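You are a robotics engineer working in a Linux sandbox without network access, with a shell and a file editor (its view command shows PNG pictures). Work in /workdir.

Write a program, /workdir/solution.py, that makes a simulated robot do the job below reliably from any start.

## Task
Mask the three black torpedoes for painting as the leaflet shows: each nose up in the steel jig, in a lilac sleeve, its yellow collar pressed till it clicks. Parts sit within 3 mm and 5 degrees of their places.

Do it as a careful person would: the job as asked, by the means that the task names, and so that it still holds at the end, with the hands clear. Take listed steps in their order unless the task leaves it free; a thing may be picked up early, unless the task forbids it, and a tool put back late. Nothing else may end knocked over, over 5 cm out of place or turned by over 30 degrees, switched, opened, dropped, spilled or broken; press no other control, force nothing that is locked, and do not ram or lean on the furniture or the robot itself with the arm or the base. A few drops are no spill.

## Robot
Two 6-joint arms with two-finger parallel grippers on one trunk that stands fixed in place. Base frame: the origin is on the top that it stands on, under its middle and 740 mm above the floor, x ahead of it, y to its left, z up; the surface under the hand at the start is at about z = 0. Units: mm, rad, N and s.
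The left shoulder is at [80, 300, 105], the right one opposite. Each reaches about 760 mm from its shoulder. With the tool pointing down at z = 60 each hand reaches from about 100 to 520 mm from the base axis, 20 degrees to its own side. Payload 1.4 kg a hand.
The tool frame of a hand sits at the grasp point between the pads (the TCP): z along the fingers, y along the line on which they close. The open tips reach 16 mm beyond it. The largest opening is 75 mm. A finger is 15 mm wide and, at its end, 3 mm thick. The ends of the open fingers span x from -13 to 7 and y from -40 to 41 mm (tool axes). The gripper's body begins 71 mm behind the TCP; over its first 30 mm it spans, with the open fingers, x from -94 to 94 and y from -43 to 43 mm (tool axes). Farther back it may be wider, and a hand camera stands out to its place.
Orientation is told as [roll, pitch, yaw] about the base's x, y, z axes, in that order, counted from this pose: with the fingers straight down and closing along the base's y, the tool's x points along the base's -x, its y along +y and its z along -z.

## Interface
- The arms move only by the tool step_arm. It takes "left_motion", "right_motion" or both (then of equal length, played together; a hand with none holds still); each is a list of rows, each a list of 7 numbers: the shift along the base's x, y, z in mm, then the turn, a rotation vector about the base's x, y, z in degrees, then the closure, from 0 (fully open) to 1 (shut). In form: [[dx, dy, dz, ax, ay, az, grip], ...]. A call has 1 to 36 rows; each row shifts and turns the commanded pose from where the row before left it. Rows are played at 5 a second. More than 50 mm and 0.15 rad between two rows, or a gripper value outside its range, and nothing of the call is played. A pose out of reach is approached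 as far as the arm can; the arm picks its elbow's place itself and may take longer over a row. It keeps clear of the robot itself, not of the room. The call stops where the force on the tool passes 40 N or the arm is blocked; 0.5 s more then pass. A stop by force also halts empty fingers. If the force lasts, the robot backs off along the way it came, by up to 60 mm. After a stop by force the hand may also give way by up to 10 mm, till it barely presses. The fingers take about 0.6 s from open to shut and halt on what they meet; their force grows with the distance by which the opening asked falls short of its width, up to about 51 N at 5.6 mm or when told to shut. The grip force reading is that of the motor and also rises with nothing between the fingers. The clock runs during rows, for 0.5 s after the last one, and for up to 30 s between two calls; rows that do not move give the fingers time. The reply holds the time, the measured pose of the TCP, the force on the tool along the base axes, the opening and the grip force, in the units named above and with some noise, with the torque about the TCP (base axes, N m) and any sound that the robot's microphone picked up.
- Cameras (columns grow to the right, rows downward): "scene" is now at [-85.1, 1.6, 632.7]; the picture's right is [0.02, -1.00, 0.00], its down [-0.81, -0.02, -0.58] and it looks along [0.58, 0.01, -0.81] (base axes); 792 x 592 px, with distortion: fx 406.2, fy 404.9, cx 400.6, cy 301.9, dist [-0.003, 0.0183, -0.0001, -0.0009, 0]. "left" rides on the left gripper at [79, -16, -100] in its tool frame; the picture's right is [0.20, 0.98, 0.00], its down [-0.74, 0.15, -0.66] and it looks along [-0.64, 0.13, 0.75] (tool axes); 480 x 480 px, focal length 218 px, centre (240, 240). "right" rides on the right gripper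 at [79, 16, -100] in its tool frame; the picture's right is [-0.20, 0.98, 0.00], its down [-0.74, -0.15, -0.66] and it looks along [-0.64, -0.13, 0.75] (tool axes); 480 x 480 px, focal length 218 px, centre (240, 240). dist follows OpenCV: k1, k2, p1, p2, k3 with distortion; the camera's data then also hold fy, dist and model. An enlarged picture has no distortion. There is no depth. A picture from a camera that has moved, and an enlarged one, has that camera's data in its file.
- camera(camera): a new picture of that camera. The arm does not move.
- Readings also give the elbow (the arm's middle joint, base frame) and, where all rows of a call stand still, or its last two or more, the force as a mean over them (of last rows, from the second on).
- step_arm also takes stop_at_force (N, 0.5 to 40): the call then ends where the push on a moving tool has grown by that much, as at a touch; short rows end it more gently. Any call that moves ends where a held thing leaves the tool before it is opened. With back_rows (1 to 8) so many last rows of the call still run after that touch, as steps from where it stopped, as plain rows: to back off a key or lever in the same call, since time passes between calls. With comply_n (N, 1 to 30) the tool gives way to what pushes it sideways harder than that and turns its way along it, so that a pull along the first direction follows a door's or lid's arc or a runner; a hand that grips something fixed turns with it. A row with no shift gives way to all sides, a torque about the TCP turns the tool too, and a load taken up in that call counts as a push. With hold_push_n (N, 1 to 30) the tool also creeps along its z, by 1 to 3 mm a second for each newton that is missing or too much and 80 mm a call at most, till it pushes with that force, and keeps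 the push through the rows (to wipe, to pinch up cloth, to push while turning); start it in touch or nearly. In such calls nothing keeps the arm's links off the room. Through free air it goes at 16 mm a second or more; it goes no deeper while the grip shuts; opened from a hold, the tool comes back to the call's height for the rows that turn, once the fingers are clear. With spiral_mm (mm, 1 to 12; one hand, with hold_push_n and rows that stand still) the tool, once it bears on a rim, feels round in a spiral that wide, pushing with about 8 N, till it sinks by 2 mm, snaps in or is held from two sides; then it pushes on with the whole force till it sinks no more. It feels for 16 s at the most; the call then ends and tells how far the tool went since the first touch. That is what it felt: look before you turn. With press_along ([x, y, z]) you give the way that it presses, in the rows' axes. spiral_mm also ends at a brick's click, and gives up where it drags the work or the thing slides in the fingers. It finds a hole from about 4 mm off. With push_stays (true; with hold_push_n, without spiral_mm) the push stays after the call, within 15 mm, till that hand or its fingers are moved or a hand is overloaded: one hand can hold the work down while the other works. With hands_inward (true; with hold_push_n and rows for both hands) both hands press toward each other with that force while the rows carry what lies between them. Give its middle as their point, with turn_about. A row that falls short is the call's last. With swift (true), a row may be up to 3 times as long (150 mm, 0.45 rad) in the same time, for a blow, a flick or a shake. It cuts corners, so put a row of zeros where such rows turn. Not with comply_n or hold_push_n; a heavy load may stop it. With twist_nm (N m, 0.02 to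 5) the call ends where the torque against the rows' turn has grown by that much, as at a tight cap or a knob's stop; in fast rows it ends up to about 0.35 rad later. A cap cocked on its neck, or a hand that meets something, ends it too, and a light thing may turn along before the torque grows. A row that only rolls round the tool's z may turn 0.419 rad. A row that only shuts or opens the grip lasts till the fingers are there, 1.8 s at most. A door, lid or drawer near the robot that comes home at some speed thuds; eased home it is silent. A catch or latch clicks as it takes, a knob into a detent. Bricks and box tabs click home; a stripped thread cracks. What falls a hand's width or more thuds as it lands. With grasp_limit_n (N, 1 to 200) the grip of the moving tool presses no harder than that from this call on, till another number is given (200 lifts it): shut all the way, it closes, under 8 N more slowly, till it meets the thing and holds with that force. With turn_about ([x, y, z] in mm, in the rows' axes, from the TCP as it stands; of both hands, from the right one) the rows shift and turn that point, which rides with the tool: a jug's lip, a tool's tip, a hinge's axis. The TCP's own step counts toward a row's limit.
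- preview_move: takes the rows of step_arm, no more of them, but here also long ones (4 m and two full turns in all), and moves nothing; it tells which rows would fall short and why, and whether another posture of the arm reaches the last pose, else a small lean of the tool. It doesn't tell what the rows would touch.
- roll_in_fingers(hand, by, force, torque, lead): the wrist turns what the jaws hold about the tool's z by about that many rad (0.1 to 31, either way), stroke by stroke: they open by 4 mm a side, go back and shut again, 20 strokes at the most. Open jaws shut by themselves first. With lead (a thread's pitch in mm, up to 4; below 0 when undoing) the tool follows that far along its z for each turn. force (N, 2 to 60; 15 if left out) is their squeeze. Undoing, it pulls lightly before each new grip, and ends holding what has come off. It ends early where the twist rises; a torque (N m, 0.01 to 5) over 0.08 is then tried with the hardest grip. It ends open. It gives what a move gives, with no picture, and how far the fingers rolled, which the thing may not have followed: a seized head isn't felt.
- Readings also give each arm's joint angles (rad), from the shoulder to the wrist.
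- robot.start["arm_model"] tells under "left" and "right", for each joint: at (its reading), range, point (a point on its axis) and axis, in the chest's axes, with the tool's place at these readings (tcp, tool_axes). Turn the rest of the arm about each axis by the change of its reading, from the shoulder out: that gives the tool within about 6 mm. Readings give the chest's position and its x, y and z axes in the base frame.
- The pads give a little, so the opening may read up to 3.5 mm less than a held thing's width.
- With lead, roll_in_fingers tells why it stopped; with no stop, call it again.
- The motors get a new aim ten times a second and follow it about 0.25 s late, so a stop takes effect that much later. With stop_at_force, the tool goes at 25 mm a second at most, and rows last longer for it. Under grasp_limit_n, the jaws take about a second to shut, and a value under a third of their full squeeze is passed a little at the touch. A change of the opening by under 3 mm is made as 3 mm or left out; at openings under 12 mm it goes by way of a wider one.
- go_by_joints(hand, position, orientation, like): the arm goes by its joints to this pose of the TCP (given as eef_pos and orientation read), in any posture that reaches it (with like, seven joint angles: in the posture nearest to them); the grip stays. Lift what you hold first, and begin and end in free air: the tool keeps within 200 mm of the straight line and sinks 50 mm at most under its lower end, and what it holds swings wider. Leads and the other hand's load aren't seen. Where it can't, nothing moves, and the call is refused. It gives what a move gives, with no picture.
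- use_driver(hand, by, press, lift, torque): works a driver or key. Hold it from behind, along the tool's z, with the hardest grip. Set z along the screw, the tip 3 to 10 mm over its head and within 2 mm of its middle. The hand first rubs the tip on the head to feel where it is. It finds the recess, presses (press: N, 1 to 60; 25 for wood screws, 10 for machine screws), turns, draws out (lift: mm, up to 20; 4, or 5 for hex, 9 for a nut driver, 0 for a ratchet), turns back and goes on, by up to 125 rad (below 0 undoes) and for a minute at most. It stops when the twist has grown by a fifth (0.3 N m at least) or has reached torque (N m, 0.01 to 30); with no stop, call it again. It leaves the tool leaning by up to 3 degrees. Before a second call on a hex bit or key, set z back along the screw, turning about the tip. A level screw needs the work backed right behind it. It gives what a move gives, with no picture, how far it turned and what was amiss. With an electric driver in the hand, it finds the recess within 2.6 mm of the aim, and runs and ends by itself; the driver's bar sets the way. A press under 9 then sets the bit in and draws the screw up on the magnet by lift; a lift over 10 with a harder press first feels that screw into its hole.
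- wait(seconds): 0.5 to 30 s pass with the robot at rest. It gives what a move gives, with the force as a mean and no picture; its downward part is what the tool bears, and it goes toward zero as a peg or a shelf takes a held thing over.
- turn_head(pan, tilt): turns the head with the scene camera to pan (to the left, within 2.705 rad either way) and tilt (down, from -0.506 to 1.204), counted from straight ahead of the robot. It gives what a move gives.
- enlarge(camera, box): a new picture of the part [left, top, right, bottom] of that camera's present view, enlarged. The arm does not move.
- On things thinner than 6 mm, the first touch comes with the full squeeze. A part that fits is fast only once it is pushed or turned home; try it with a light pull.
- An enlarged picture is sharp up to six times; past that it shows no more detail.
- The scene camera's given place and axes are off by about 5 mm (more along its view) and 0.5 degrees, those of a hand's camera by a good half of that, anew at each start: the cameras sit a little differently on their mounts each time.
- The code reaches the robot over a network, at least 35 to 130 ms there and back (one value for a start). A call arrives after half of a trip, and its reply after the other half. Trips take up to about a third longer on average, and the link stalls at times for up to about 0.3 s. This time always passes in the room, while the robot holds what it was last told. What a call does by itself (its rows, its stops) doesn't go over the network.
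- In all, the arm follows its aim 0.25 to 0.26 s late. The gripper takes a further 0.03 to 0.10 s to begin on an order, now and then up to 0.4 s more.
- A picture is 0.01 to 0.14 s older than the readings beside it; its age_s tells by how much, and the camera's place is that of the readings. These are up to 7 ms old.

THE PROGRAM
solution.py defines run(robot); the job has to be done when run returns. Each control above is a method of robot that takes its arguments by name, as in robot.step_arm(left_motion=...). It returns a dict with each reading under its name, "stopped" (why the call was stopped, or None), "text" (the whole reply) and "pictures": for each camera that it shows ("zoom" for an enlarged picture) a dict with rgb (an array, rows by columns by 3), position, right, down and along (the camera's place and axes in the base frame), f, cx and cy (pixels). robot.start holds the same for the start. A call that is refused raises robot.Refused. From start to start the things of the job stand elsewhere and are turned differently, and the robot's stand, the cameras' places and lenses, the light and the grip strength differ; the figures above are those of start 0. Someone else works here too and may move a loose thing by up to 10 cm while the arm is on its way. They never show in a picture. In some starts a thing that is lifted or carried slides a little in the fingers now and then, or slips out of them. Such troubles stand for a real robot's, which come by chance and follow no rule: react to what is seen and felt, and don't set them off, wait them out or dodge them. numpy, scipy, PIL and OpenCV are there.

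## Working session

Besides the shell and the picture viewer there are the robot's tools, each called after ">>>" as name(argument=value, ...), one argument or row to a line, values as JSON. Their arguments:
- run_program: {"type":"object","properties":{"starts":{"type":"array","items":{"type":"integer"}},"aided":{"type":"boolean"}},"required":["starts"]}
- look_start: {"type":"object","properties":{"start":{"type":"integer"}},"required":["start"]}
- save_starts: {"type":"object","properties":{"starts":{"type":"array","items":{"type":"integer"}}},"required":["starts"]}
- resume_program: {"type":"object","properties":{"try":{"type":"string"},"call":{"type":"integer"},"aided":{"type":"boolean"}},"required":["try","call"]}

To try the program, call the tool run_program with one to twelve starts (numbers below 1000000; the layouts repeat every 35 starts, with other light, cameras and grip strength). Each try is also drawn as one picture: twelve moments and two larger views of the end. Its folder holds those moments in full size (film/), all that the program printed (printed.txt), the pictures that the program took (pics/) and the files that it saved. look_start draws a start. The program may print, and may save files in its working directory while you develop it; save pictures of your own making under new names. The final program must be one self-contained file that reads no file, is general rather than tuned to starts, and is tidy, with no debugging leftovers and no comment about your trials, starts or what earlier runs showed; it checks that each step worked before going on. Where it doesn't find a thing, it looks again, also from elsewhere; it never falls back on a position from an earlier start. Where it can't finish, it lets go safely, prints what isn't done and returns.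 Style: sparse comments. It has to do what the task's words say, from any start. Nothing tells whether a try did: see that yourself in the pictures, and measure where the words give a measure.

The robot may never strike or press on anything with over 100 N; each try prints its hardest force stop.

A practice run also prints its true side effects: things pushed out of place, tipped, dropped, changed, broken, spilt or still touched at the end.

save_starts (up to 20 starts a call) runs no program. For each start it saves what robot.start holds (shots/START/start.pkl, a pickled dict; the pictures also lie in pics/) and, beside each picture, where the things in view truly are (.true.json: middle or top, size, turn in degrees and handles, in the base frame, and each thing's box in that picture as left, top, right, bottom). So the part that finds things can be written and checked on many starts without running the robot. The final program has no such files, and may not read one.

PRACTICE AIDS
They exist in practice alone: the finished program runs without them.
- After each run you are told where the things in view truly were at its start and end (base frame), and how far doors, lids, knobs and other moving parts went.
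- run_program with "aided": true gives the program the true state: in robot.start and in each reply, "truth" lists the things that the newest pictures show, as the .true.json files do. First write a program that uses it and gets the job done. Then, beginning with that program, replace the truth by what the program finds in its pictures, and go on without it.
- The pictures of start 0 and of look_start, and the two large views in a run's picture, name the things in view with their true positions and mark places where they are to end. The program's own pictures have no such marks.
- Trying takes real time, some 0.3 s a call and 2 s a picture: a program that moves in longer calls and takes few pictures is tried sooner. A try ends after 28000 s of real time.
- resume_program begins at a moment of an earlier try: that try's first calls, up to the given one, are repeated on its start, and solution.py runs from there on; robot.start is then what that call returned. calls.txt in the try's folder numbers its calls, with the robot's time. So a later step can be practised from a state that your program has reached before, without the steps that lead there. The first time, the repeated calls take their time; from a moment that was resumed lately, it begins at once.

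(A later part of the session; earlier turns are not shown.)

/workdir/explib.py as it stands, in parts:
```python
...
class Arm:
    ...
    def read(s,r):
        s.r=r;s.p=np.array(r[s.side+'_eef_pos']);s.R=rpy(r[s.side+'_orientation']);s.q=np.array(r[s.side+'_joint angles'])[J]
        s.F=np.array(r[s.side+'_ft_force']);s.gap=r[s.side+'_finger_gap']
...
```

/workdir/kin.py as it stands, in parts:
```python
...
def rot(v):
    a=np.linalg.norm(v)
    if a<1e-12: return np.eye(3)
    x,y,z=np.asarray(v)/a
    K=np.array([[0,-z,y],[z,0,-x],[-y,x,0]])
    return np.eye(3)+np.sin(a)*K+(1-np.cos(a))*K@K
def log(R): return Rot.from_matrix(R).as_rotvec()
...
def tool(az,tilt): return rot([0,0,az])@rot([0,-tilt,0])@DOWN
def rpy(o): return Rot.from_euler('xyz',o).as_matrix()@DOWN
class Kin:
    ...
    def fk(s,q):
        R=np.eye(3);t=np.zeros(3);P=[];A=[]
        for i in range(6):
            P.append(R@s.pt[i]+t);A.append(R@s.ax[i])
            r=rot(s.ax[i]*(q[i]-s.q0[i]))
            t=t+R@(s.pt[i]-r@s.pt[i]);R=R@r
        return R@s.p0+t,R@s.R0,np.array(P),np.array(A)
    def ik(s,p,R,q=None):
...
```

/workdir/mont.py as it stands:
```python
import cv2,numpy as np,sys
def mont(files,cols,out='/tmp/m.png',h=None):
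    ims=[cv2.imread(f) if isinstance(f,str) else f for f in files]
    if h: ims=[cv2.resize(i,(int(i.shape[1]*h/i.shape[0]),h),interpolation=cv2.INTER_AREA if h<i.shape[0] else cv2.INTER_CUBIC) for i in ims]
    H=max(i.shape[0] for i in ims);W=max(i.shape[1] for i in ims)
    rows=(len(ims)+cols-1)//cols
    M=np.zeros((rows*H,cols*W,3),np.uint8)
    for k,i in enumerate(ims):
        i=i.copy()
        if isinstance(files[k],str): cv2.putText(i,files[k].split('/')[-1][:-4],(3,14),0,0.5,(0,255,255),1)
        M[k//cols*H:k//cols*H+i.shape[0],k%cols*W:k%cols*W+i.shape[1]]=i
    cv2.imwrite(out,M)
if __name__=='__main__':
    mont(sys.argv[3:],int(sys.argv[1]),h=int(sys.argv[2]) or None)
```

View /tmp/m.png

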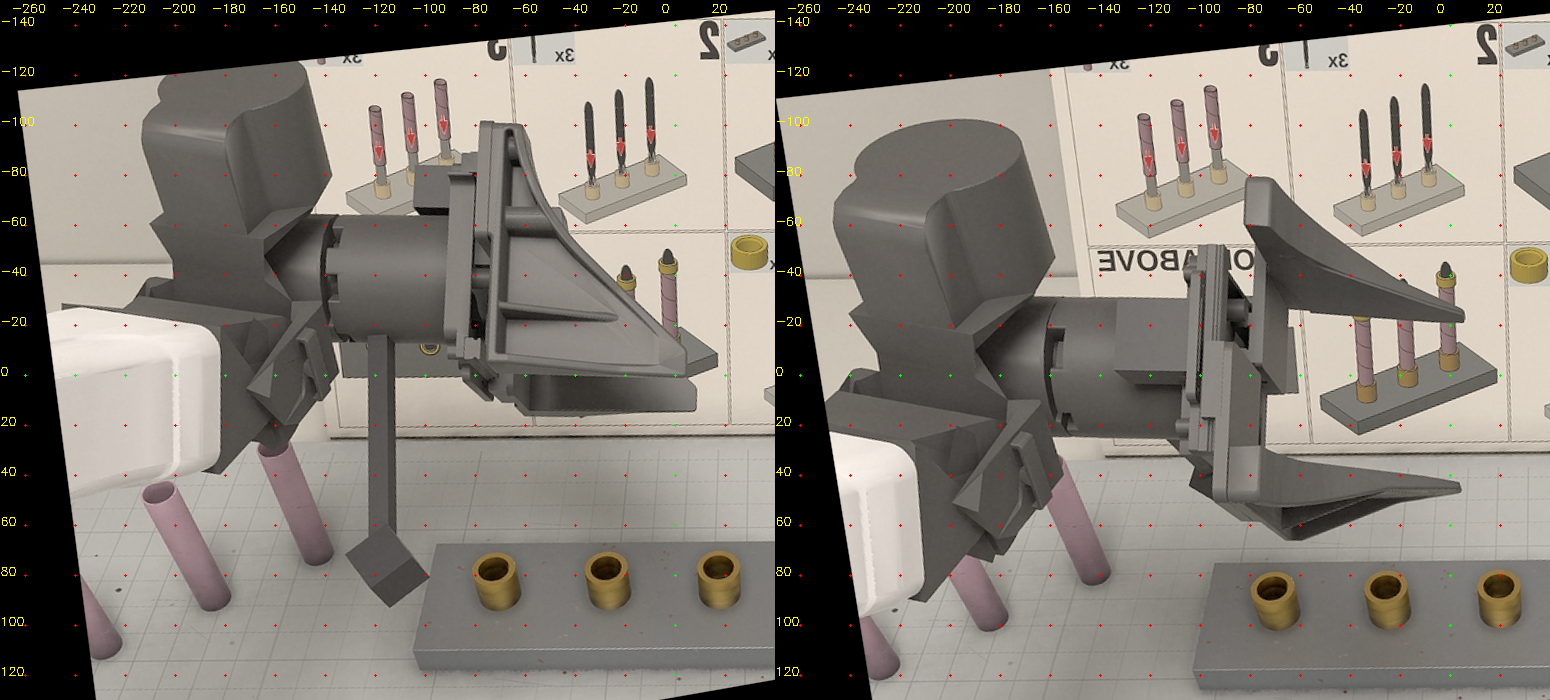

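```bash
cd /workdir
cat > vis.py <<'EOF'
from kin import *
import cv2
from scipy.optimize import least_squares
UP=np.array([0,0,1.])
def unit(v): return v/np.linalg.norm(v,axis=-1,keepdims=True)
class Cam:
    def __init__(s,p):
        s.c=np.array(p['position'],float);s.M=Rot.from_matrix(np.array([p['right'],p['down'],p['along']])).as_matrix()
        s.f=p['f'];s.o=np.array([p['cx'],p['cy']])-0.5;s.rgb=p['rgb']
        l=np.log(cv2.GaussianBlur(s.rgb.astype('f4'),(0,0),0.8)+8)
        s.lum=l.mean(2);s.yel=(l[...,0]+l[...,1])/2-l[...,2]
        g=cv2.GaussianBlur(s.rgb.astype('f4'),(0,0),0.8)
        s.ylin=(g[...,0]+g[...,1])/2-g[...,2]*1.05; s.llin=g.mean(2)
    def moved(s,x):
        import copy
        o=copy.copy(s);o.c=s.c+x[:3];o.M=s.M@rot(x[3:6]).T;return o
    def px(s,P):
        d=(np.asarray(P)-s.c)@s.M.T
        return s.o+s.f*d[...,:2]/np.maximum(d[...,2:],1)
    def ray(s,u):
        u=(np.asarray(u,float)-s.o)/s.f
        return unit(np.concatenate([u,np.ones_like(u[...,:1])],-1)@s.M)
    def onz(s,u,z):
        r=s.ray(u);return s.c+r*(z-s.c[2])/r[...,2:]
def basis(a,toward):
    e=unit(toward-a*(toward@a));return e,np.cross(a,e)
def arc(cam,c,a,r,t):
    e,g=basis(a,cam.c-c);n=np.outer(np.cos(t),e)+np.outer(np.sin(t),g)
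    return c+r*n,np.cross(a,n),n
def sides(cam,c,a,r,h):
    e,g=basis(a,cam.c-c);d=(cam.c-c)@e;t=np.arccos(min(r/d,1))
    P=[];N=[]
    for sg in(1,-1):
        n=np.cos(t)*e+sg*np.sin(t)*g
        P.append(c+r*n+np.outer(h,a));N.append(np.tile(n,(len(h),1)))
    P=np.vstack(P);return P,np.tile(a,(len(P),1)),np.vstack(N)
def line(a,b,out,n):
    t=np.linspace(0.04,0.96,n)[:,None];a=np.array(a,float);b=np.array(b,float)
    return a+(b-a)*t,np.tile(unit(b-a),(n,1)),np.tile(np.array(out,float),(n,1))
def search(cam,img,P,T,N,reach,sign):
    u=cam.px(P);t=unit(cam.px(P+0.1*T)-u);n=np.c_[-t[:,1],t[:,0]]
    n*=np.sign(np.sum(n*(cam.px(P+0.1*N)-u),1))[:,None]
    s=np.arange(-reach-1,reach+1.01,0.5)
    g=(u[:,None]+s[None,:,None]*n[:,None]).astype('f4')
    pr=sum(cv2.remap(img,g[...,0]+np.float32(k)*t[:,:1].astype('f4'),g[...,1]+np.float32(k)*t[:,1:].astype('f4'),cv2.INTER_LINEAR,borderMode=cv2.BORDER_REPLICATE) for k in(-1,0,1))/3
    d=pr[:,:-2]-pr[:,2:];d=np.abs(d) if sign==0 else d*sign
    k=np.argmax(d[:,1:-1],1)+1;i=np.arange(len(k))
    a,b,c=d[i,k-1],d[i,k],d[i,k+1]
    off=s[k+1]+0.5*np.clip(0.5*(a-c)/np.minimum(a-2*b+c,-1e-9),-1,1)
    H,W=img.shape
    ok=(b>=a)&(b>=c)&(u>2).all(1)&(u<[W-3,H-3]).all(1)
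    return u+off[:,None]*n,n,np.where(ok,b,0)
EOF
cat > /tmp/a2.py <<'EOF'
import sys; sys.path.insert(0,'/workdir')
from vis import *
from mont import mont
import pickle
np.set_printoptions(precision=2,suppress=True,linewidth=160)
LOG=pickle.load(open('runs/004_start2/log.pkl','rb'))
C=np.array([387,-110,0.])
G=np.array([65,11.5,8.25,28,56.])
def model(cam,G,full=True):
    sp,ro,ri,zb,zt=G;out=[]
    for k in(-1,0,1):
        c=C+[0,k*sp,0]
        out+=[('ylin',1,arc(cam,c+zt*UP,UP,ro,np.linspace(1.7,4.58,14))),('ylin',1,sides(cam,c,UP,ro,np.linspace(38,53,5)))]
        if full: out+=[('llin',-1,arc(cam,c+zt*UP,UP,ri,np.linspace(-3,3,24)))]
    if full:
        for a,b,o in(((40,-110),(40,110),(1,0,0)),((-40,110),(40,110),(0,1,0)),((-40,-110),(40,-110),(0,-1,0)),((-40,-110),(-40,110),(-1,0,0))):
            z=10 if (cam.c-C-[*a,0])@o>0 else zb
            out.append(('llin',-1,line(C+[*a,z],C+[*b,z],o,25)))
    return out
def match(cam,G,reach,full):
    return [search(cam,getattr(cam,ch),*ptn,reach,sg) for ch,sg,ptn in model(cam,G,full)]
def res(cam,G,ms,full):
    return np.concatenate([np.sum((cam.px(m[2][0])-u)*n,1)*(w>2) for m,(u,n,w) in zip(model(cam,G,full),ms)])
cams=[];reads=[]
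for i,e in enumerate(LOG):
    if e[0]=='pic' and (e[1]=='right' and e[2] or e[1]=='scene' and len(cams)==0 and 1500<e[3]['f']<2500 and i>55):
        cam=Cam(e[3]);r=[m for m in LOG[:i] if m[0]=='move'][-1][4]
        m=np.zeros(cam.lum.shape,'f4')
        for k in(-1,0,1):
            pts=np.vstack([arc(cam,C+[0,65*k,z],UP,11.5,np.linspace(0,6.28,20))[0] for z in(28,56)])
            cv2.fillConvexPoly(m,cv2.convexHull(cam.px(pts).astype('i4')),1)
        y=np.pad((cam.yel>0.35).astype('f4')-0.3,45)
        sc=cv2.matchTemplate(y,m,cv2.TM_CCORR);d=np.array(np.unravel_index(sc.argmax(),sc.shape))[::-1]-45
        u=cam.px(C+[0,0,45]);x=np.r_[0,0,0,np.cross(cam.ray(u+d),cam.ray(u))]
        for reach,full in((12,0),(8,0),(4,0),(3,0),(6,1),(4,1),(2,1),(2,1)):
            ms=match(cam.moved(x),G,reach,full)
            x=least_squares(lambda x:np.r_[res(cam.moved(x),G,ms,full),x/[30,30,30,.2,.2,.2]],x,loss='cauchy',f_scale=reach/5,x_scale=[1,1,1,.005,.005,.005]).x
        cams.append((cam,x));reads.append(r)
for it in range(2):
    MS=[match(c.moved(x),G,2,1) for c,x in cams]
    def F(v): return np.concatenate([res(c.moved(v[5+6*i:11+6*i]),v[:5],MS[i],1) for i,(c,x) in enumerate(cams)])
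    v=least_squares(F,np.r_[G,np.concatenate([x for c,x in cams])],loss='cauchy',f_scale=0.3,x_scale='jac',max_nfev=12).x
    G=v[:5];cams=[(c,v[5+6*i:11+6*i]) for i,(c,x) in enumerate(cams)];print(G,np.median(np.abs(F(v)[F(v)!=0])))
ims=[];data=[]
for (c,x),r in zip(cams,reads):
    p=np.array(r['right_eef_pos']);R=rpy(r['right_orientation'])
    pt=c.c+x[:3]+rot(x[3:])@(p-c.c)
    print('cam',x[:3],'tcp',pt-p,'rot',np.degrees(x[3:]),'tool',(pt-p)@R,np.degrees(x[3:]@R))
    data.append((np.array(r['right_joint angles'])[J],p,R,pt,rot(x[3:])@R,r))
    cc=c.moved(x);im=c.rgb[:,:,::-1].copy()
    for m in model(cc,G):
        for u in cc.px(m[2][0]): cv2.circle(im,tuple(np.round(u*4).astype(int)),3,(0,0,255),-1,cv2.LINE_AA,2)
    ims.append(im[:240,:480])
pickle.dump(data[1:],open('/tmp/cal.pkl','wb'))
mont(ims[1:13],3)
EOF
time python3 /tmp/a2.py
```

```text
[65.1  12.07  8.62 29.65 54.26] 0.12687616033705207
[65.1  12.1   8.64 29.85 54.4 ] 0.11407104605039875
cam [-1.22 -2.66 -7.34] tcp [ -2.87  -6.35 -19.06] rot [ 0.8   5.94 -1.98] tool [16.69 -4.67 10.57] [-1.01  5.07  3.62]
cam [ 0.54 -4.39 -6.88] tcp [ -0.33  -7.55 -17.68] rot [ 0.05  5.35 -1.57] tool [15.23 -6.33  9.87] [-0.93  4.57  3.07]
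cam [ 0.79 -6.28 -6.77] tcp [  0.91 -10.45 -17.93] rot [-0.83  5.41 -2.03] tool [16.64 -8.78  8.82] [-0.55  4.73  3.38]
cam [ 5.49 -7.27 -7.94] tcp [  4.3   -9.84 -16.98] rot [-0.64  4.06 -1.07] tool [ 10.47 -10.62  13.47] [0.63 4.09 0.92]
cam [ 4.55 -4.61 -8.97] tcp [  2.88  -7.56 -17.41] rot [-0.24  3.88 -1.31] tool [10.39 -7.76 14.16] [1.05 3.87 0.84]
cam [ 7.95 -7.19 -8.57] tcp [  5.7   -9.94 -13.85] rot [-0.49  2.9  -1.31] tool [ 3.57 -7.79 15.8 ] [ 1.91  2.59 -0.01]
cam [ 0.79 -1.81 -3.09] tcp [ -1.81  -8.03 -11.78] rot [-0.58  4.4  -2.97] tool [10.07 -6.11  8.24] [-0.12  4.17  3.33]
cam [ 2.91 -1.72  0.52] tcp [-2.56 -8.22 -5.31] rot [-1.44  3.85 -2.95] tool [ 6.55 -5.88  4.99] [-0.52  4.05  2.99]
cam [  0.16 -10.88  -5.13] tcp [ -2.34 -14.16  -8.3 ] rot [-0.5   3.53 -3.26] tool [14.01 -3.19  8.27] [-3.07  1.8   3.27]
cam [-3.78 -4.08 -8.85] tcp [ -2.83  -6.03 -21.21] rot [-0.51  7.25 -1.18] tool [20.69 -1.6   7.97] [-2.31  5.02  4.86]
cam [ 2.21 -5.18 -5.21] tcp [ -0.47  -8.73 -13.93] rot [-0.06  4.56 -1.84] tool [11.2  -7.29  9.58] [-1.08  3.92  2.77]
cam [-1.14 -3.91 -6.81] tcp [ -1.93  -7.17 -15.85] rot [ 0.2   4.5  -1.64] tool [14.4  -5.27  8.43] [-0.71  3.82  2.81]
cam [-0.66 -4.54 -6.95] tcp [ -1.55  -8.35 -18.54] rot [-0.23  5.67 -1.85] tool [16.8  -6.47  9.58] [-0.6   5.05  3.13]
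real	0m23.512s
user	0m25.447s
sys	0m0.207s
```

View /tmp/m.png

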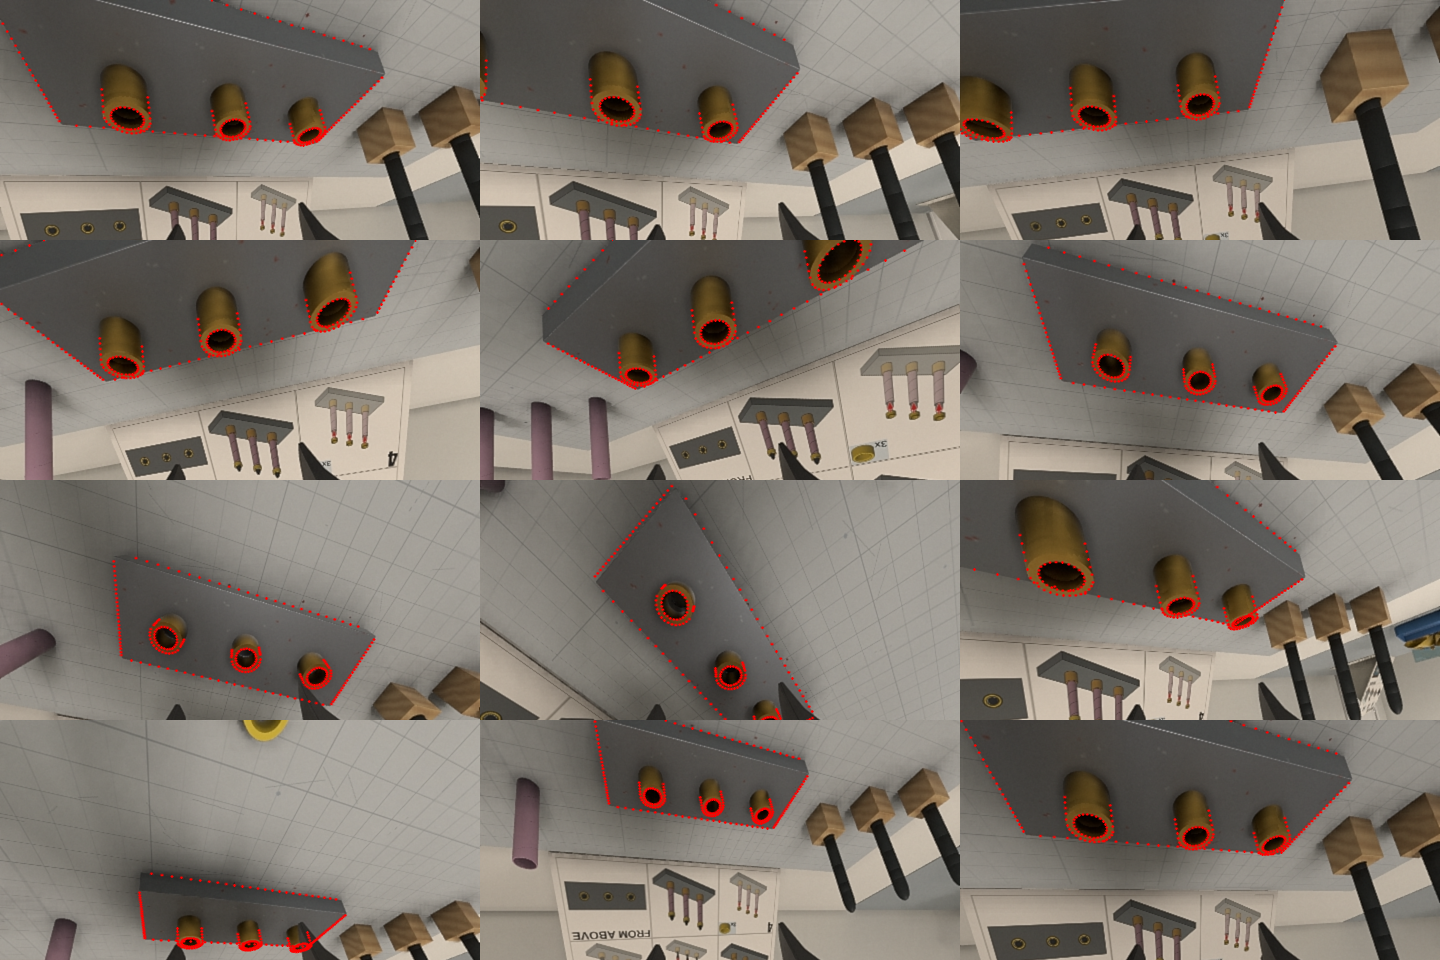

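```bash
cd /workdir && cat > /tmp/a3.py <<'EOF'
import sys; sys.path.insert(0,'/workdir')
from vis import *
import pickle
np.set_printoptions(precision=2,suppress=True,linewidth=170)
LOG=pickle.load(open('runs/004_start2/log.pkl','rb'))
k=Kin(LOG[0][1],'right');D=pickle.load(open('/tmp/cal.pkl','rb'))
def grav(q):
    p,R,P,A=k.fk(q)
    ms=[(1,1.3,(P[1]+P[2])/2),(2,1.0,(P[2]+P[3])/2),(3,.45,P[4]),(4,.4,P[5]),(5,.7,p+R@[-44,0,-95])]
    return np.array([sum(np.cross(c-P[j],[0,0,-9.81*m])@A[j] for i,m,c in ms if i>=j) for j in range(6)])/1000
for q,p,R,pt,Rt,r in D:
    q=k.ik(p,R,q)[0];qt=k.ik(pt,Rt,q)[0]
    print(q,np.degrees(qt-q),grav(q))
Q=[k.ik(d[1],d[2],d[0])[0] for d in D];GR=[grav(q) for q in Q]
for bl in (0.001,1):
  def F(v):
    o=[]
    for q,g,d in zip(Q,GR,D):
        p,R,_,_=k.fk(q+np.radians(v[:6]+v[6:12]*g+v[18:]*np.tanh(g/0.05)))
        o.append(np.r_[p+R@v[12:15]-d[3],3*np.degrees(log(R@rot(np.radians(v[15:18]))@d[4].T))])
    return np.r_[np.ravel(o),0.5*v/np.r_[[1.5]*6,0.3,0.3,0.3,2,2,2,[3]*3,[.3]*3,[bl]*6]]
  s=least_squares(F,np.zeros(24));print(s.x.reshape(-1,6));print(s.fun[:-24].reshape(-1,6)/[1,1,1,3,3,3])
EOF
python3 /tmp/a3.py
```

```text
[ 0.52 -0.13  2.01  0.5   1.56 -0.01] [-2.23  2.98 -0.9   2.54 -2.4   1.25] [ 0.    5.34  6.4   1.34  0.01 -0.  ]
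[ 0.65  0.01  1.89  0.48  1.55 -0.02] [-2.27  2.75 -1.12  3.17 -2.04  1.5 ] [ 0.    6.44  6.4   1.34  0.01 -0.  ]
[0.78 0.07 1.8  0.57 1.96 0.43] [-2.5   2.23 -0.54  1.84 -2.7   0.35] [ 0.    6.88  6.3   1.24 -0.18 -0.  ]
[ 0.67 -0.02  1.88  0.6   2.01  0.49] [-2.17  2.51 -0.43  1.42 -2.24  0.68] [ 0.    6.09  6.26  1.2  -0.21 -0.  ]
[0.72 0.08 1.75 0.85 2.22 0.89] [-2.48  1.99 -0.17  0.43 -1.86 -0.5 ] [ 0.    6.63  5.96  0.89 -0.34 -0.  ]
[0.53 0.15 1.58 0.95 1.59 0.03] [-1.58  2.46 -1.18  2.86 -0.96  1.95] [ 0.    7.26  5.99  0.93 -0.01 -0.  ]
[0.53 0.6  1.02 1.47 1.57 0.01] [-1.35  2.82 -2.67  3.9  -0.62  1.61] [ 0.    9.91  5.24  0.26  0.   -0.  ]
[ 0.59  0.61  1.05  1.48  1.57 -0.6 ] [-2.36  1.13  0.51  1.59 -1.5   0.87] [ 0.    9.91  5.19  0.18  0.   -0.  ]
[ 0.39 -0.18  2.14  0.33  1.2  -0.32] [-1.67  4.08 -1.82  4.15 -1.9   1.33] [ 0.    4.96  6.41  1.4   0.15 -0.  ]
[ 0.56 -0.26  2.1   0.78  1.57  0.02] [-2.97  2.62  0.07  1.26 -2.54  0.07] [ 0.    3.96  6.09  1.02 -0.   -0.  ]
[ 0.53 -0.27  1.63  1.06  1.58  0.01] [-2.43  1.06  1.25  1.51 -2.34  0.91] [ 0.    3.67  5.86  1.29 -0.01 -0.  ]
[ 0.52 -0.13  1.99  0.52  1.58  0.  ] [-2.13  2.98 -0.94  3.03 -2.08  1.46] [ 0.    5.34  6.41  1.34 -0.   -0.  ]
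[[-1.58  2.77 -4.58  2.89  0.08  1.59]
 [ 0.   -0.11  0.45  1.05  1.15 -0.01]
 [ 2.19  2.38  6.91 -1.68  0.16  0.05]
 [ 0.    0.   -0.    0.   -0.   -0.  ]]
[[-0.59 -0.63 -0.58 -0.49  0.1  -0.15]
 [-0.19  1.48 -0.95 -0.22 -0.13  0.31]
 [-0.46  0.21 -0.78 -0.12 -0.16 -0.46]
 [-0.24 -1.9   0.56 -0.07 -0.07 -0.21]
 [-1.33  0.1   0.25  0.37 -0.33 -0.18]
 [-0.45 -1.24 -1.53  0.49  0.15  0.55]
 [-0.21 -1.37 -2.21  1.49 -0.67 -0.27]
 [-0.69  1.73  1.12 -0.43  0.16  0.04]
 [ 1.65 -0.58  2.31 -0.08 -0.9  -0.33]
 [-2.89  1.63  1.5  -0.46  0.49 -0.42]
 [ 1.34  1.19  0.44 -0.57  0.78 -0.16]
 [ 0.7   0.13  0.21 -0.15 -0.26  0.12]]
[[-1.57  1.91 -3.32  2.02  0.08  1.6 ]
 [ 0.   -0.1   0.48  1.03  1.44 -0.01]
 [ 2.21  2.38  6.97 -1.69  0.15  0.05]
 [-0.    0.85 -1.48  0.92 -0.07 -0.03]]
[[-0.58 -0.62 -0.62 -0.48  0.1  -0.15]
 [-0.2   1.51 -1.01 -0.22 -0.12  0.31]
 [-0.42  0.17 -0.81 -0.13 -0.16 -0.47]
 [-0.21 -1.92  0.55 -0.08 -0.08 -0.21]
 [-1.35  0.17  0.24  0.38 -0.32 -0.17]
 [-0.42 -1.28 -1.52  0.47  0.15  0.54]
 [-0.23 -1.38 -2.16  1.49 -0.67 -0.27]
 [-0.69  1.72  1.18 -0.43  0.17  0.04]
 [ 1.64 -0.5   2.29 -0.06 -0.89 -0.32]
 [-2.88  1.63  1.54 -0.46  0.48 -0.43]
 [ 1.35  1.16  0.53 -0.57  0.76 -0.16]
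 [ 0.72  0.13  0.18 -0.16 -0.26  0.12]]
```

```bash
cd /workdir
mkdir -p src && cat > src/a_geometry.py <<'EOF'
"""Masks three torpedoes: each into the jig, then a sleeve over it, then a collar pressed on.

Lengths are mm. Poses are 4 x 4 matrices; a part's origin is the middle of its foot, z its axis.
"""
import itertools
from collections import namedtuple

import cv2
import numpy as np
from scipy.optimize import least_squares
from scipy.spatial.transform import Rotation

X, Y, Z = np.eye(3)
DEG = np.pi / 180
DOWN = np.diag([-1.0, 1.0, -1.0])
inv, norm = np.linalg.inv, np.linalg.norm


class Trouble(Exception):
    """A step did not work."""


# ---------------------------------------------------------------- geometry

def unit(v):
    return v / np.maximum(norm(v, axis=-1, keepdims=True), 1e-9)


def turn(vector):
    return Rotation.from_rotvec(vector).as_matrix()


def turn_of(matrix):
    return Rotation.from_matrix(matrix).as_rotvec()


def turn_between(a, b):
    across = np.cross(a, b)
    return turn(unit(across) * np.arctan2(norm(across), a @ b))


def pose_of(place=(0, 0, 0), axes=np.eye(3)):
    place = np.asarray(place, float)
    pose = np.zeros(np.broadcast_shapes(place.shape[:-1], axes.shape[:-2]) + (4, 4))
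    pose[..., :3, :3], pose[..., :3, 3], pose[..., 3, 3] = axes, place, 1
    return pose


def carry(pose, points):
    return np.asarray(points, float) @ pose[:3, :3].T + pose[:3, 3]


def shifted(pose, by):
    return pose_of(by) @ pose


def twist(x, pivot):
    """The motion that shifts the pivot by x[:3] and turns about it by x[3:]."""
    axes = turn(x[3:])
    return pose_of(pivot + x[:3] - axes @ pivot, axes)


def difference(a, b):
    """Shift and turn that lead from pose b to pose a."""
    spin = turn_of(a[..., :3, :3] @ np.swapaxes(b[..., :3, :3], -1, -2))
    return np.concatenate([a[..., :3, 3] - b[..., :3, 3], spin], -1)


def between(a, b, step):
    """Poses on the straight way from a to b, without a."""
    d = difference(b, a)
    count = max(1, int(np.ceil(max(norm(d[:3]), 280 * norm(d[3:])) / step)))
    share = np.arange(1, count + 1)[:, None] / count
    return pose_of(a[:3, 3] + share * d[:3], turn(share * d[3:]) @ a[:3, :3])


def tool_axes(heading, tilt):
    """The tool leaning forward from straight down by tilt, towards heading."""
    return turn(heading * Z) @ turn(-tilt * Y) @ DOWN


def heading_of(v):
    return np.arctan2(v[1], v[0])


def wrap(angle):
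    return (angle + np.pi) % (2 * np.pi) - np.pi


def spread_of(shift, degrees, axes=np.eye(3)):
    """Square root of a pose's covariance, from deviations along and about the given axes."""
    sizes = np.r_[np.broadcast_to(shift, 3), np.broadcast_to(degrees, 3) * DEG]
    return np.kron(np.eye(2), axes) * sizes


class Chain:
    """An arm's kinematics. Angles count from the upper arm upright and the tool level ahead."""

    JOINTS = [0, 1, 3, 4, 5, 6]
    ZERO = np.array([0, 0, np.pi / 2, 0, np.pi / 2, 0])
    AXES = np.array([Z, Y, Y, Y, Z, X])

    def __init__(self, model, chest):
        points = np.array(model["point"])[self.JOINTS] + chest
        axes = unit(np.array(model["axis"])[self.JOINTS])
        motion = np.eye(4)
        for j, angle in enumerate(self.ZERO - np.array(model["at"])[self.JOINTS]):
            step = twist(np.r_[0, 0, 0, axes[j] * angle], points[j])
            points[j], axes[j] = carry(motion, points[j]), motion[:3, :3] @ axes[j]
            motion = motion @ step
        signs = np.sign(np.sum(axes * self.AXES, 1))[:, None]
        self.limits = np.sort((np.array(model["range"])[self.JOINTS] - self.ZERO[:, None]) * signs)
        tcp = carry(motion, np.add(model["tcp"], chest))
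        points[4:] = points[4, 0], 0, points[5, 2]
        points[:, 1] = tcp[1] = points[0, 1]
        self.points, self.base = points, points[0]
        self.tool = pose_of(tcp, tool_axes(0, np.pi / 2))

    def links(self, q):
        """How each link has moved from its place at zero angles."""
        motion, motions = np.eye(4), []
        for j, point in enumerate(self.points):
            axes = turn(q[..., j, None] * self.AXES[j])
            motion = motion @ pose_of(point - axes @ point, axes)
            motions.append(motion)
        return motions

    def forward(self, q):
        return self.links(q)[-1] @ self.tool

    def inverse(self, pose):
        """Joint angles; beyond the arm's length the elbow comes out past its limit."""
        axes = pose[..., :3, :3] @ self.tool[:3, :3].T
        wrist = pose[..., :3, 3] + axes @ (self.points[4] - self.tool[:3, 3]) - self.base
        yaw = np.arctan2(wrist[..., 1], wrist[..., 0])
        rest = turn(-yaw[..., None] * Z) @ axes
        pitch = np.arctan2(-rest[..., 2, 0], rest[..., 0, 0])
        neck, upper, fore, last = np.diff(self.points[:5], axis=0) @ [1, 0, 1j]
        span = (norm(wrist[..., :2], axis=-1) + 1j * wrist[..., 2]
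                - neck - last * np.exp(-1j * pitch))
        cosine = (abs(span) ** 2 - abs(upper) ** 2 - abs(fore) ** 2) / (2 * abs(upper * fore))
        elbow = np.arccos(np.clip(cosine, -1, 1)) + np.angle(fore / upper)
        shoulder = np.angle((upper + fore * np.exp(-1j * elbow)) / span)
        return np.stack([yaw, shoulder, np.where(cosine < 0.9, elbow, -2.0),
                         pitch - shoulder - elbow, np.arcsin(np.clip(rest[..., 1, 0], -1, 1)),
                         np.arctan2(-rest[..., 1, 2], rest[..., 1, 1])], -1)

    def room(self, q):
        """The least distance of a joint from its limit."""
        return np.minimum(q - self.limits[:, 0], self.limits[:, 1] - q).min(-1)

    def jacobian(self, q, point):
        columns = []
        for motion, origin, axis in zip(self.links(q), self.points, self.AXES):
            axis = motion[:3, :3] @ axis
            columns.append(np.r_[np.cross(axis, point - carry(motion, origin)), axis])
        return np.array(columns).T

    def weight(self, q):
        """Rough torque of the arm's own weight on each joint, in N m."""
        p = self.points
        centres = [p[0], (p[1] + p[2]) / 2, (p[2] + p[3]) / 2, p[4] + 40 * Z, p[4] + 35 * X,
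                   p[4] + 70 * X]
        load, moment, torques = 0, 0, []
        for j, motion in reversed(list(enumerate(self.links(q)))):
            newtons = (0, 13, 10, 4.5, 4, 7)[j]
            load, moment = load + newtons, moment + newtons * (motion @ np.r_[centres[j], 1])
            lever = (moment - load * (motion @ np.r_[p[j], 1]))[..., :3]
            torques.append(np.sum(np.cross(lever, -Z) * (motion[..., :3, :3] @ self.AXES[j]), -1))
        return np.stack(torques[::-1], -1) / 1000


EOF
cat > src/b_shapes.py <<'EOF'
# ---------------------------------------------------------------- shapes

# A convex piece of a shape: its corners, what tells it from its ground, the spacing of its
# outline's samples and the spans of height in which that outline counts.
Piece = namedtuple("Piece", "points colour spacing spans", defaults=[((-np.inf, np.inf),)])
Kind = namedtuple("Kind", "name length radius shape")
DARK, YELLOW, LILAC = range(3)


def lathe(profile, x=0.0, y=0.0):
    angles = np.arange(72) * 5 * DEG
    return np.array([[x + r * np.cos(a), y + r * np.sin(a), z] for z, r in profile for a in angles])


def box(*spans):
    return np.array(list(itertools.product(*spans)), float)


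BOARD_Z = 10.0
JIG_TOP, SOCKET_TOP, SOCKET_FLOOR = 21.0, 46.0, 10.0
SOCKETS = (-65.0, 0.0, 65.0)
JIG = ([Piece(box((-40, 40), (-110, 110), (1, JIG_TOP)), DARK, 5)]
       + [Piece(lathe([(JIG_TOP, 12), (SOCKET_TOP, 12)], y=y), YELLOW, 2, [(28, 50)])
          for y in SOCKETS]
       + [Piece(lathe([(SOCKET_TOP, 8.6)], y=y), DARK, 2.5) for y in SOCKETS])
TORPEDO = Kind("torpedo", 168.0, 7.5, [Piece(
    lathe([(0, 7.5), (146, 7.5), (154, 7), (161, 5.4), (166, 3), (168, 0.5)]), DARK, 1.5)])
SLEEVE = Kind("sleeve", 98.0, 9.0, [Piece(lathe([(0, 9), (98, 9)]), LILAC, 1.5)])
COLLAR = Kind("collar", 12.0, 11.0, [Piece(lathe([(0, 11), (12, 11)]), YELLOW, 1)])


def section(shape, low, high):
    """The shape with only the outline between two heights."""
    return [piece._replace(spans=[(max(a, low), min(b, high)) for a, b in piece.spans])
            for piece in shape]


EOF
cat > src/c_sight.py <<'EOF'
# ---------------------------------------------------------------- sight

Fit = namedtuple("Fit", "pose spread match seen")


class View:
    """A picture without distortion, and the pose of its camera."""

    def __init__(self, picture, correction=np.eye(4)):
        axes = np.array([picture["right"], picture["down"], picture["along"]]).T
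        self.pose = correction @ pose_of(picture["position"], turn(turn_of(axes)))
        self.f, self.centre = picture["f"], np.array([picture["cx"], picture["cy"]]) - 0.5
        self.size = np.array(picture["rgb"].shape[1::-1])
        self.rgb = cv2.GaussianBlur(np.asarray(picture["rgb"], np.float32), (0, 0), 0.8)
        red, green, blue = cv2.split(np.log(self.rgb + 10))
        # Darkness, yellowness and lilacness, each scaled so that 1 is a clear difference.
        self.colours = cv2.merge([-(red + green + blue) / 0.9, (red + green - 2 * blue) / 0.7,
                                  (red + blue - 2 * green) / 0.24])

    @property
    def place(self):
        return self.pose[:3, 3]

    def depth(self, points):
        return (points - self.place) @ self.pose[:3, 2]

    def pixel(self, points):
        local = (points - self.place) @ self.pose[:3, :3]
        return self.centre + self.f * local[..., :2] / np.maximum(local[..., 2:], 1)

    def ray(self, pixels):
        flat = (np.asarray(pixels, float) - self.centre) / self.f
        return unit(flat @ self.pose[:3, :2].T + self.pose[:3, 2])

    def at_height(self, pixels, z):
        ray = self.ray(pixels)
        return self.place + ray * (z - self.place[2]) / np.minimum(ray[..., 2:], -1e-3)

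    def shows(self, points, border=3):
        pixels = self.pixel(points)
        return ((pixels > border) & (pixels < self.size - 1 - border)).all(-1)


def sample(image, pixels):
    pixels = pixels.astype(np.float32)
    return cv2.remap(image, pixels[..., 0], pixels[..., 1], cv2.INTER_LINEAR,
                     borderMode=cv2.BORDER_REPLICATE)


def outline(view, shape, pose):
    """Points of the outline in view, their outward normals and colours, and their share of all."""
    points, tangents, colours = [], [], []
    eye = carry(inv(pose), view.place)
    for piece in shape:
        rays = piece.points - eye
        rays = rays @ turn_between(Z, unit(unit(rays).mean(0)))
        flat = 1000 * rays[:, :2] / np.maximum(rays[:, 2:], 1)
        hull = cv2.convexHull(flat.astype(np.float32), returnPoints=False).ravel()
        loop = piece.points[np.r_[hull, hull[0]]]
        sides = np.diff(loop, axis=0)
        ends = np.r_[0, np.cumsum(norm(sides, axis=1))]
        marks = np.arange(piece.spacing / 2, ends[-1], piece.spacing)
        index = np.searchsorted(ends, marks) - 1
        along = unit(sides[index])
        found = loop[index] + along * (marks - ends[index])[:, None]
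        keep = np.any([(found[:, 2] >= a) & (found[:, 2] <= b) for a, b in piece.spans], 0)
        points.append(found[keep])
        tangents.append(along[keep])
        colours.append(np.full(keep.sum(), piece.colour))
    points = carry(pose, np.vstack(points))
    along = unit(view.pixel(points + 0.1 * np.vstack(tangents) @ pose[:3, :3].T)
                 - view.pixel(points))
    keep = view.shows(points)
    return (points[keep], (along[:, ::-1] * [1, -1])[keep], np.concatenate(colours)[keep],
            keep.sum() / max(len(keep), 1))


def contrast(view, pixels, normals, colours, width):
    """How much more of their colour lies inside than outside; pixels is points by tries by 2."""
    step = width * normals[:, None]
    both = sample(view.colours, pixels - step) - sample(view.colours, pixels + step)
    return both[np.arange(len(colours)), :, colours]


def nearest_edges(view, pixels, normals, colours, reach):
    """Distance along each normal to the best edge within reach, and whether there is one."""
    steps = np.arange(-reach - 1, reach + 1.1, 0.5)
    line = pixels[:, None] + steps[:, None] * normals[:, None]
    rgb = sample(view.rgb, line)
    slope = norm(rgb[:, 2:] - rgb[:, :-2], axis=2)
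    right = np.clip(contrast(view, line[:, 2:-2], normals, colours, 2), 0, 1)
    peak = (slope[:, 1:-1] >= slope[:, :-2]) & (slope[:, 1:-1] >= slope[:, 2:]) & (right > 0.35)
    merit = peak * right * np.sqrt(slope[:, 1:-1]) / (1 + (steps[2:-2] / reach) ** 2)
    rows, best = np.arange(len(pixels)), merit.argmax(1)
    a, b, c = (slope[rows, best + k] for k in range(3))
    return steps[best + 2] + 0.25 * (a - c) / np.minimum(a - 2 * b + c, -1e-6), peak[rows, best]


def fit(view, shape, pose, spread, pivot=None, slack=0.0):
    """Moves a pose, within its spread about the pivot, till the outline lies on the picture's edges.

    The camera may itself be off by about slack mm. The result has the narrowed spread, the share
    of the outline in view that lies on an edge (match) and the share that is in view (seen).
    """
    pivot = pose[:3, 3] if pivot is None else pivot
    count = spread.shape[1]
    state, width = np.zeros(count + 3), 2.0
    for stage in range(7):
        x = spread @ state[:count]
        points, normals, colours, seen = outline(view, shape, twist(x, pivot) @ pose)
        if len(points) < 12:
            return Fit(pose, spread, 0.0, 0.0)
        pixels = view.pixel(points)
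        scale = view.f / np.median(view.depth(points))
        moves = spread[:3].T + np.cross(spread[3:].T, (points - pivot - x[:3])[:, None])
        flow = np.concatenate([(view.pixel(points[:, None] + 1e-3 * moves) - pixels[:, None]) * 1e3,
                               np.tile(slack * scale * np.eye(2), (len(points), 1, 1)),
                               0.25 * normals[:, None]], 1)
        pixels = pixels + state[count:] @ flow[:, count:]
        slopes = np.einsum("nkd,nd->nk", flow, normals)
        if stage == 0:
            state, width = coarse_state(view, pixels, normals, colours, flow, scale)
            continue
        reach = max(2.0, width * (3, 2, 1, 0.5, 0, 0)[stage - 1])
        gaps, found = nearest_edges(view, pixels, normals, colours, round(reach))
        gaps, change = np.where(found, gaps, 0), np.zeros_like(state)
        for _ in range(6):
            weights = found / (1 + ((gaps - slopes @ change) / (reach / 4)) ** 2) / (reach / 3) ** 2
            information = slopes.T * weights @ slopes + np.eye(count + 3)
            change = np.linalg.solve(information, slopes.T @ (weights * gaps) - state)
        state = state + change
    match = np.mean(found & (abs(gaps - slopes @ change) < max(1.0, 0.25 * scale)))
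    narrowed = spread @ np.linalg.cholesky(inv(information)[:count, :count])
    return Fit(twist(spread @ state[:count], pivot) @ pose, narrowed, match, seen)


def coarse_state(view, pixels, normals, colours, flow, scale):
    """Searches a grid over the two ways in which the outline is least certain."""
    sizes, ways = np.linalg.eigh(np.einsum("nkd,nld->kl", flow, flow) / len(flow))
    sizes, ways = np.sqrt(np.maximum(sizes[-2:], 1e-6)), ways[:, -2:]
    width = max(2.0, 0.8 * scale, sizes[1] / 9)
    ticks = [np.arange(-n, n + 1) * width / size
             for size, n in zip(sizes, (3.2 * sizes / width).astype(int))]
    states = np.array(list(itertools.product(*ticks))) @ ways.T
    merit = np.clip(contrast(view, pixels[:, None] + states @ flow, normals, colours, width), -1, 1)
    return states[np.argmax(merit.mean(0) - 0.004 * np.sum(states ** 2, 1))], width


EOF
cat > devlib.py <<'EOF'
import pickle,json,glob
exec(''.join(open(f).read() for f in sorted(glob.glob('/workdir/src/*.py'))))
from mont import mont
np.set_printoptions(precision=2,suppress=True,linewidth=170)
def loadpic(path):
    p=json.load(open(path+'.json'));p['rgb']=cv2.imread(path+'.png')[:,:,::-1].copy();return p
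def draw(view,items,gamma=0.75):
    im=(255*(view.rgb[:,:,::-1]/255).clip(0,1)**gamma).astype('u1').copy()
    for k,(shape,pose) in enumerate(items):
        P,n,c,_=outline(view,shape,pose)
        for u in view.pixel(P): cv2.circle(im,tuple(np.round(u*4).astype(int)),3,[(0,0,255),(0,255,0),(255,100,0),(0,255,255)][k%4],-1,cv2.LINE_AA,2)
    return im
EOF
cat > /tmp/t1.py <<'EOF'
import sys,time; sys.path.insert(0,'/workdir')
from devlib import *
LOG=pickle.load(open('runs/004_start2/log.pkl','rb'));st=LOG[0][1]
for side in('left','right'):
    ch=Chain(st['arm_model'][side],np.array(st['chest position']))
    for e in [e for e in LOG if e[0]=='move' and e[1]==side][-2:]:
        r=e[4];T=pose_of(r[side+'_eef_pos'],Rotation.from_euler('xyz',r[side+'_orientation']).as_matrix()@DOWN)
        q=ch.inverse(T);print(1000*(abs(q)-abs(np.array(r[side+'_joint angles'])[ch.JOINTS]-ch.ZERO)),np.abs(ch.forward(q)-T).max(),ch.weight(q))
J0=pose_of([387,-110,10]);ims=[]
for i,e in enumerate(LOG):
    if e[0]=='pic' and e[1]=='right' and e[2]:
        t=time.time();v=View(e[3]);r=[m for m in LOG[:i] if m[0]=='move'][-1][4];p=np.array(r['right_eef_pos'])
        f=fit(v,JIG,J0,spread_of(7,3.5),v.place);m1=f.match
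        f=fit(v,JIG,f.pose,spread_of(7,3.5),v.place)
        C=J0@inv(f.pose);print('%.2f %.2f %.2f'%(m1,f.match,f.seen),carry(C,p)-p,turn_of(C[:3,:3])/DEG,norm(f.spread,axis=1)/[1,1,1,DEG,DEG,DEG],'%.2fs'%(time.time()-t))
P='runs/003_start0/pics/'
v=View(loadpic(P+'006_zoom'));J0=pose_of([387,-10,10]);f=fit(v,JIG,J0,spread_of(10,1));print(f.match,difference(f.pose,J0)/[1,1,1,DEG,DEG,DEG],norm(f.spread,axis=1)/[1,1,1,DEG,DEG,DEG]);ims.append(draw(v,[(JIG,f.pose)]))
C=J0@inv(f.pose)
for n,sh,p in(('009',SLEEVE.shape,[437,-200,10]),('011',section(TORPEDO.shape,50,200),[407,180,10]),('012',COLLAR.shape,[201,46,10])):
    v=View(loadpic(P+n+'_zoom'),C);f=fit(v,sh,pose_of(p),spread_of([5,5,0],0));print(f.match,f.pose[:3,3]-p);ims.append(draw(v,[(sh,f.pose)]))
mont(ims,2,h=450)
EOF
python3 /tmp/t1.py
```

```text
[-0.08 -0.28 -1.72  1.26 -0.39 -0.99] 1.1368683772161603e-13 [ 0.    5.2   6.34  1.47 -0.01 -0.  ]
[-0.56 -1.93  3.45  3.3   0.98  1.11] 5.684341886080802e-14 [ 0.    3.24  5.65  1.39 -0.01  0.  ]
[-0.42 -0.49 -2.05 -3.38 -1.19 -1.63] 1.1368683772161603e-13 [ 0.    5.43  6.21  1.3  -0.01 -0.  ]
[-0.94 -2.05  0.78  5.1   0.69  2.3 ] 3.410605131648481e-13 [ 0.    5.44  6.21  1.3  -0.01 -0.  ]
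0.86 0.86 0.99 [ -2.02  -6.22 -17.67] [ 0.79  6.31 -1.86] [0.4  0.26 0.41 0.07 0.14 0.08] 0.17s
0.93 0.93 0.91 [  0.1   -7.47 -16.28] [ 0.02  5.54 -1.53] [0.3  0.31 0.32 0.06 0.13 0.09] 0.10s
0.92 0.91 0.64 [  1.24 -10.64 -16.43] [-0.77  5.61 -1.88] [0.29 0.42 0.35 0.1  0.14 0.12] 0.06s
0.93 0.92 0.73 [  4.77  -9.87 -15.55] [-0.63  4.24 -1.09] [0.31 0.4  0.32 0.08 0.13 0.11] 0.07s
0.92 0.92 0.81 [  3.35  -7.57 -16.07] [-0.23  4.01 -1.26] [0.26 0.34 0.28 0.06 0.13 0.1 ] 0.09s
0.89 0.89 0.79 [  6.21  -9.85 -12.43] [-0.51  3.19 -1.32] [0.3  0.37 0.31 0.09 0.11 0.11] 0.09s
0.98 0.99 1.00 [ -1.23  -7.87 -10.35] [-0.66  4.76 -3.  ] [0.42 0.33 0.31 0.08 0.14 0.06] 0.10s
0.89 0.89 1.00 [-2.29 -8.19 -3.82] [-1.47  4.06 -2.94] [0.49 0.42 0.31 0.1  0.15 0.07] 0.11s
0.81 0.81 1.00 [ -2.39 -12.96  -4.67] [-1.92  4.   -3.78] [0.59 0.38 0.39 0.12 0.2  0.06] 0.10s
0.86 0.86 0.85 [ -2.    -5.84 -19.87] [-0.5   7.67 -1.13] [0.38 0.24 0.32 0.07 0.13 0.12] 0.08s
0.73 0.73 1.00 [  0.14  -8.65 -11.69] [-0.19  5.03 -1.73] [0.67 0.74 0.94 0.11 0.25 0.17] 0.09s
0.92 0.92 0.94 [ -0.56  -6.77 -13.55] [ 0.08  4.96 -1.72] [0.91 0.99 0.85 0.15 0.19 0.15] 0.09s
0.93 0.93 0.89 [ -0.83  -8.31 -17.16] [-0.25  6.04 -1.72] [0.31 0.31 0.32 0.06 0.13 0.09] 0.09s
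0.9869706840390879 [ 0.6   5.11  5.86  0.3  -0.27 -0.25] [0.19 0.05 0.24 0.08 0.08 0.07]
0.5833333333333334 [0.04 0.18 0.  ]
0.9695121951219512 [1.88 0.98 0.  ]
0.5698924731182796 [0.51 0.68 0.  ]
```

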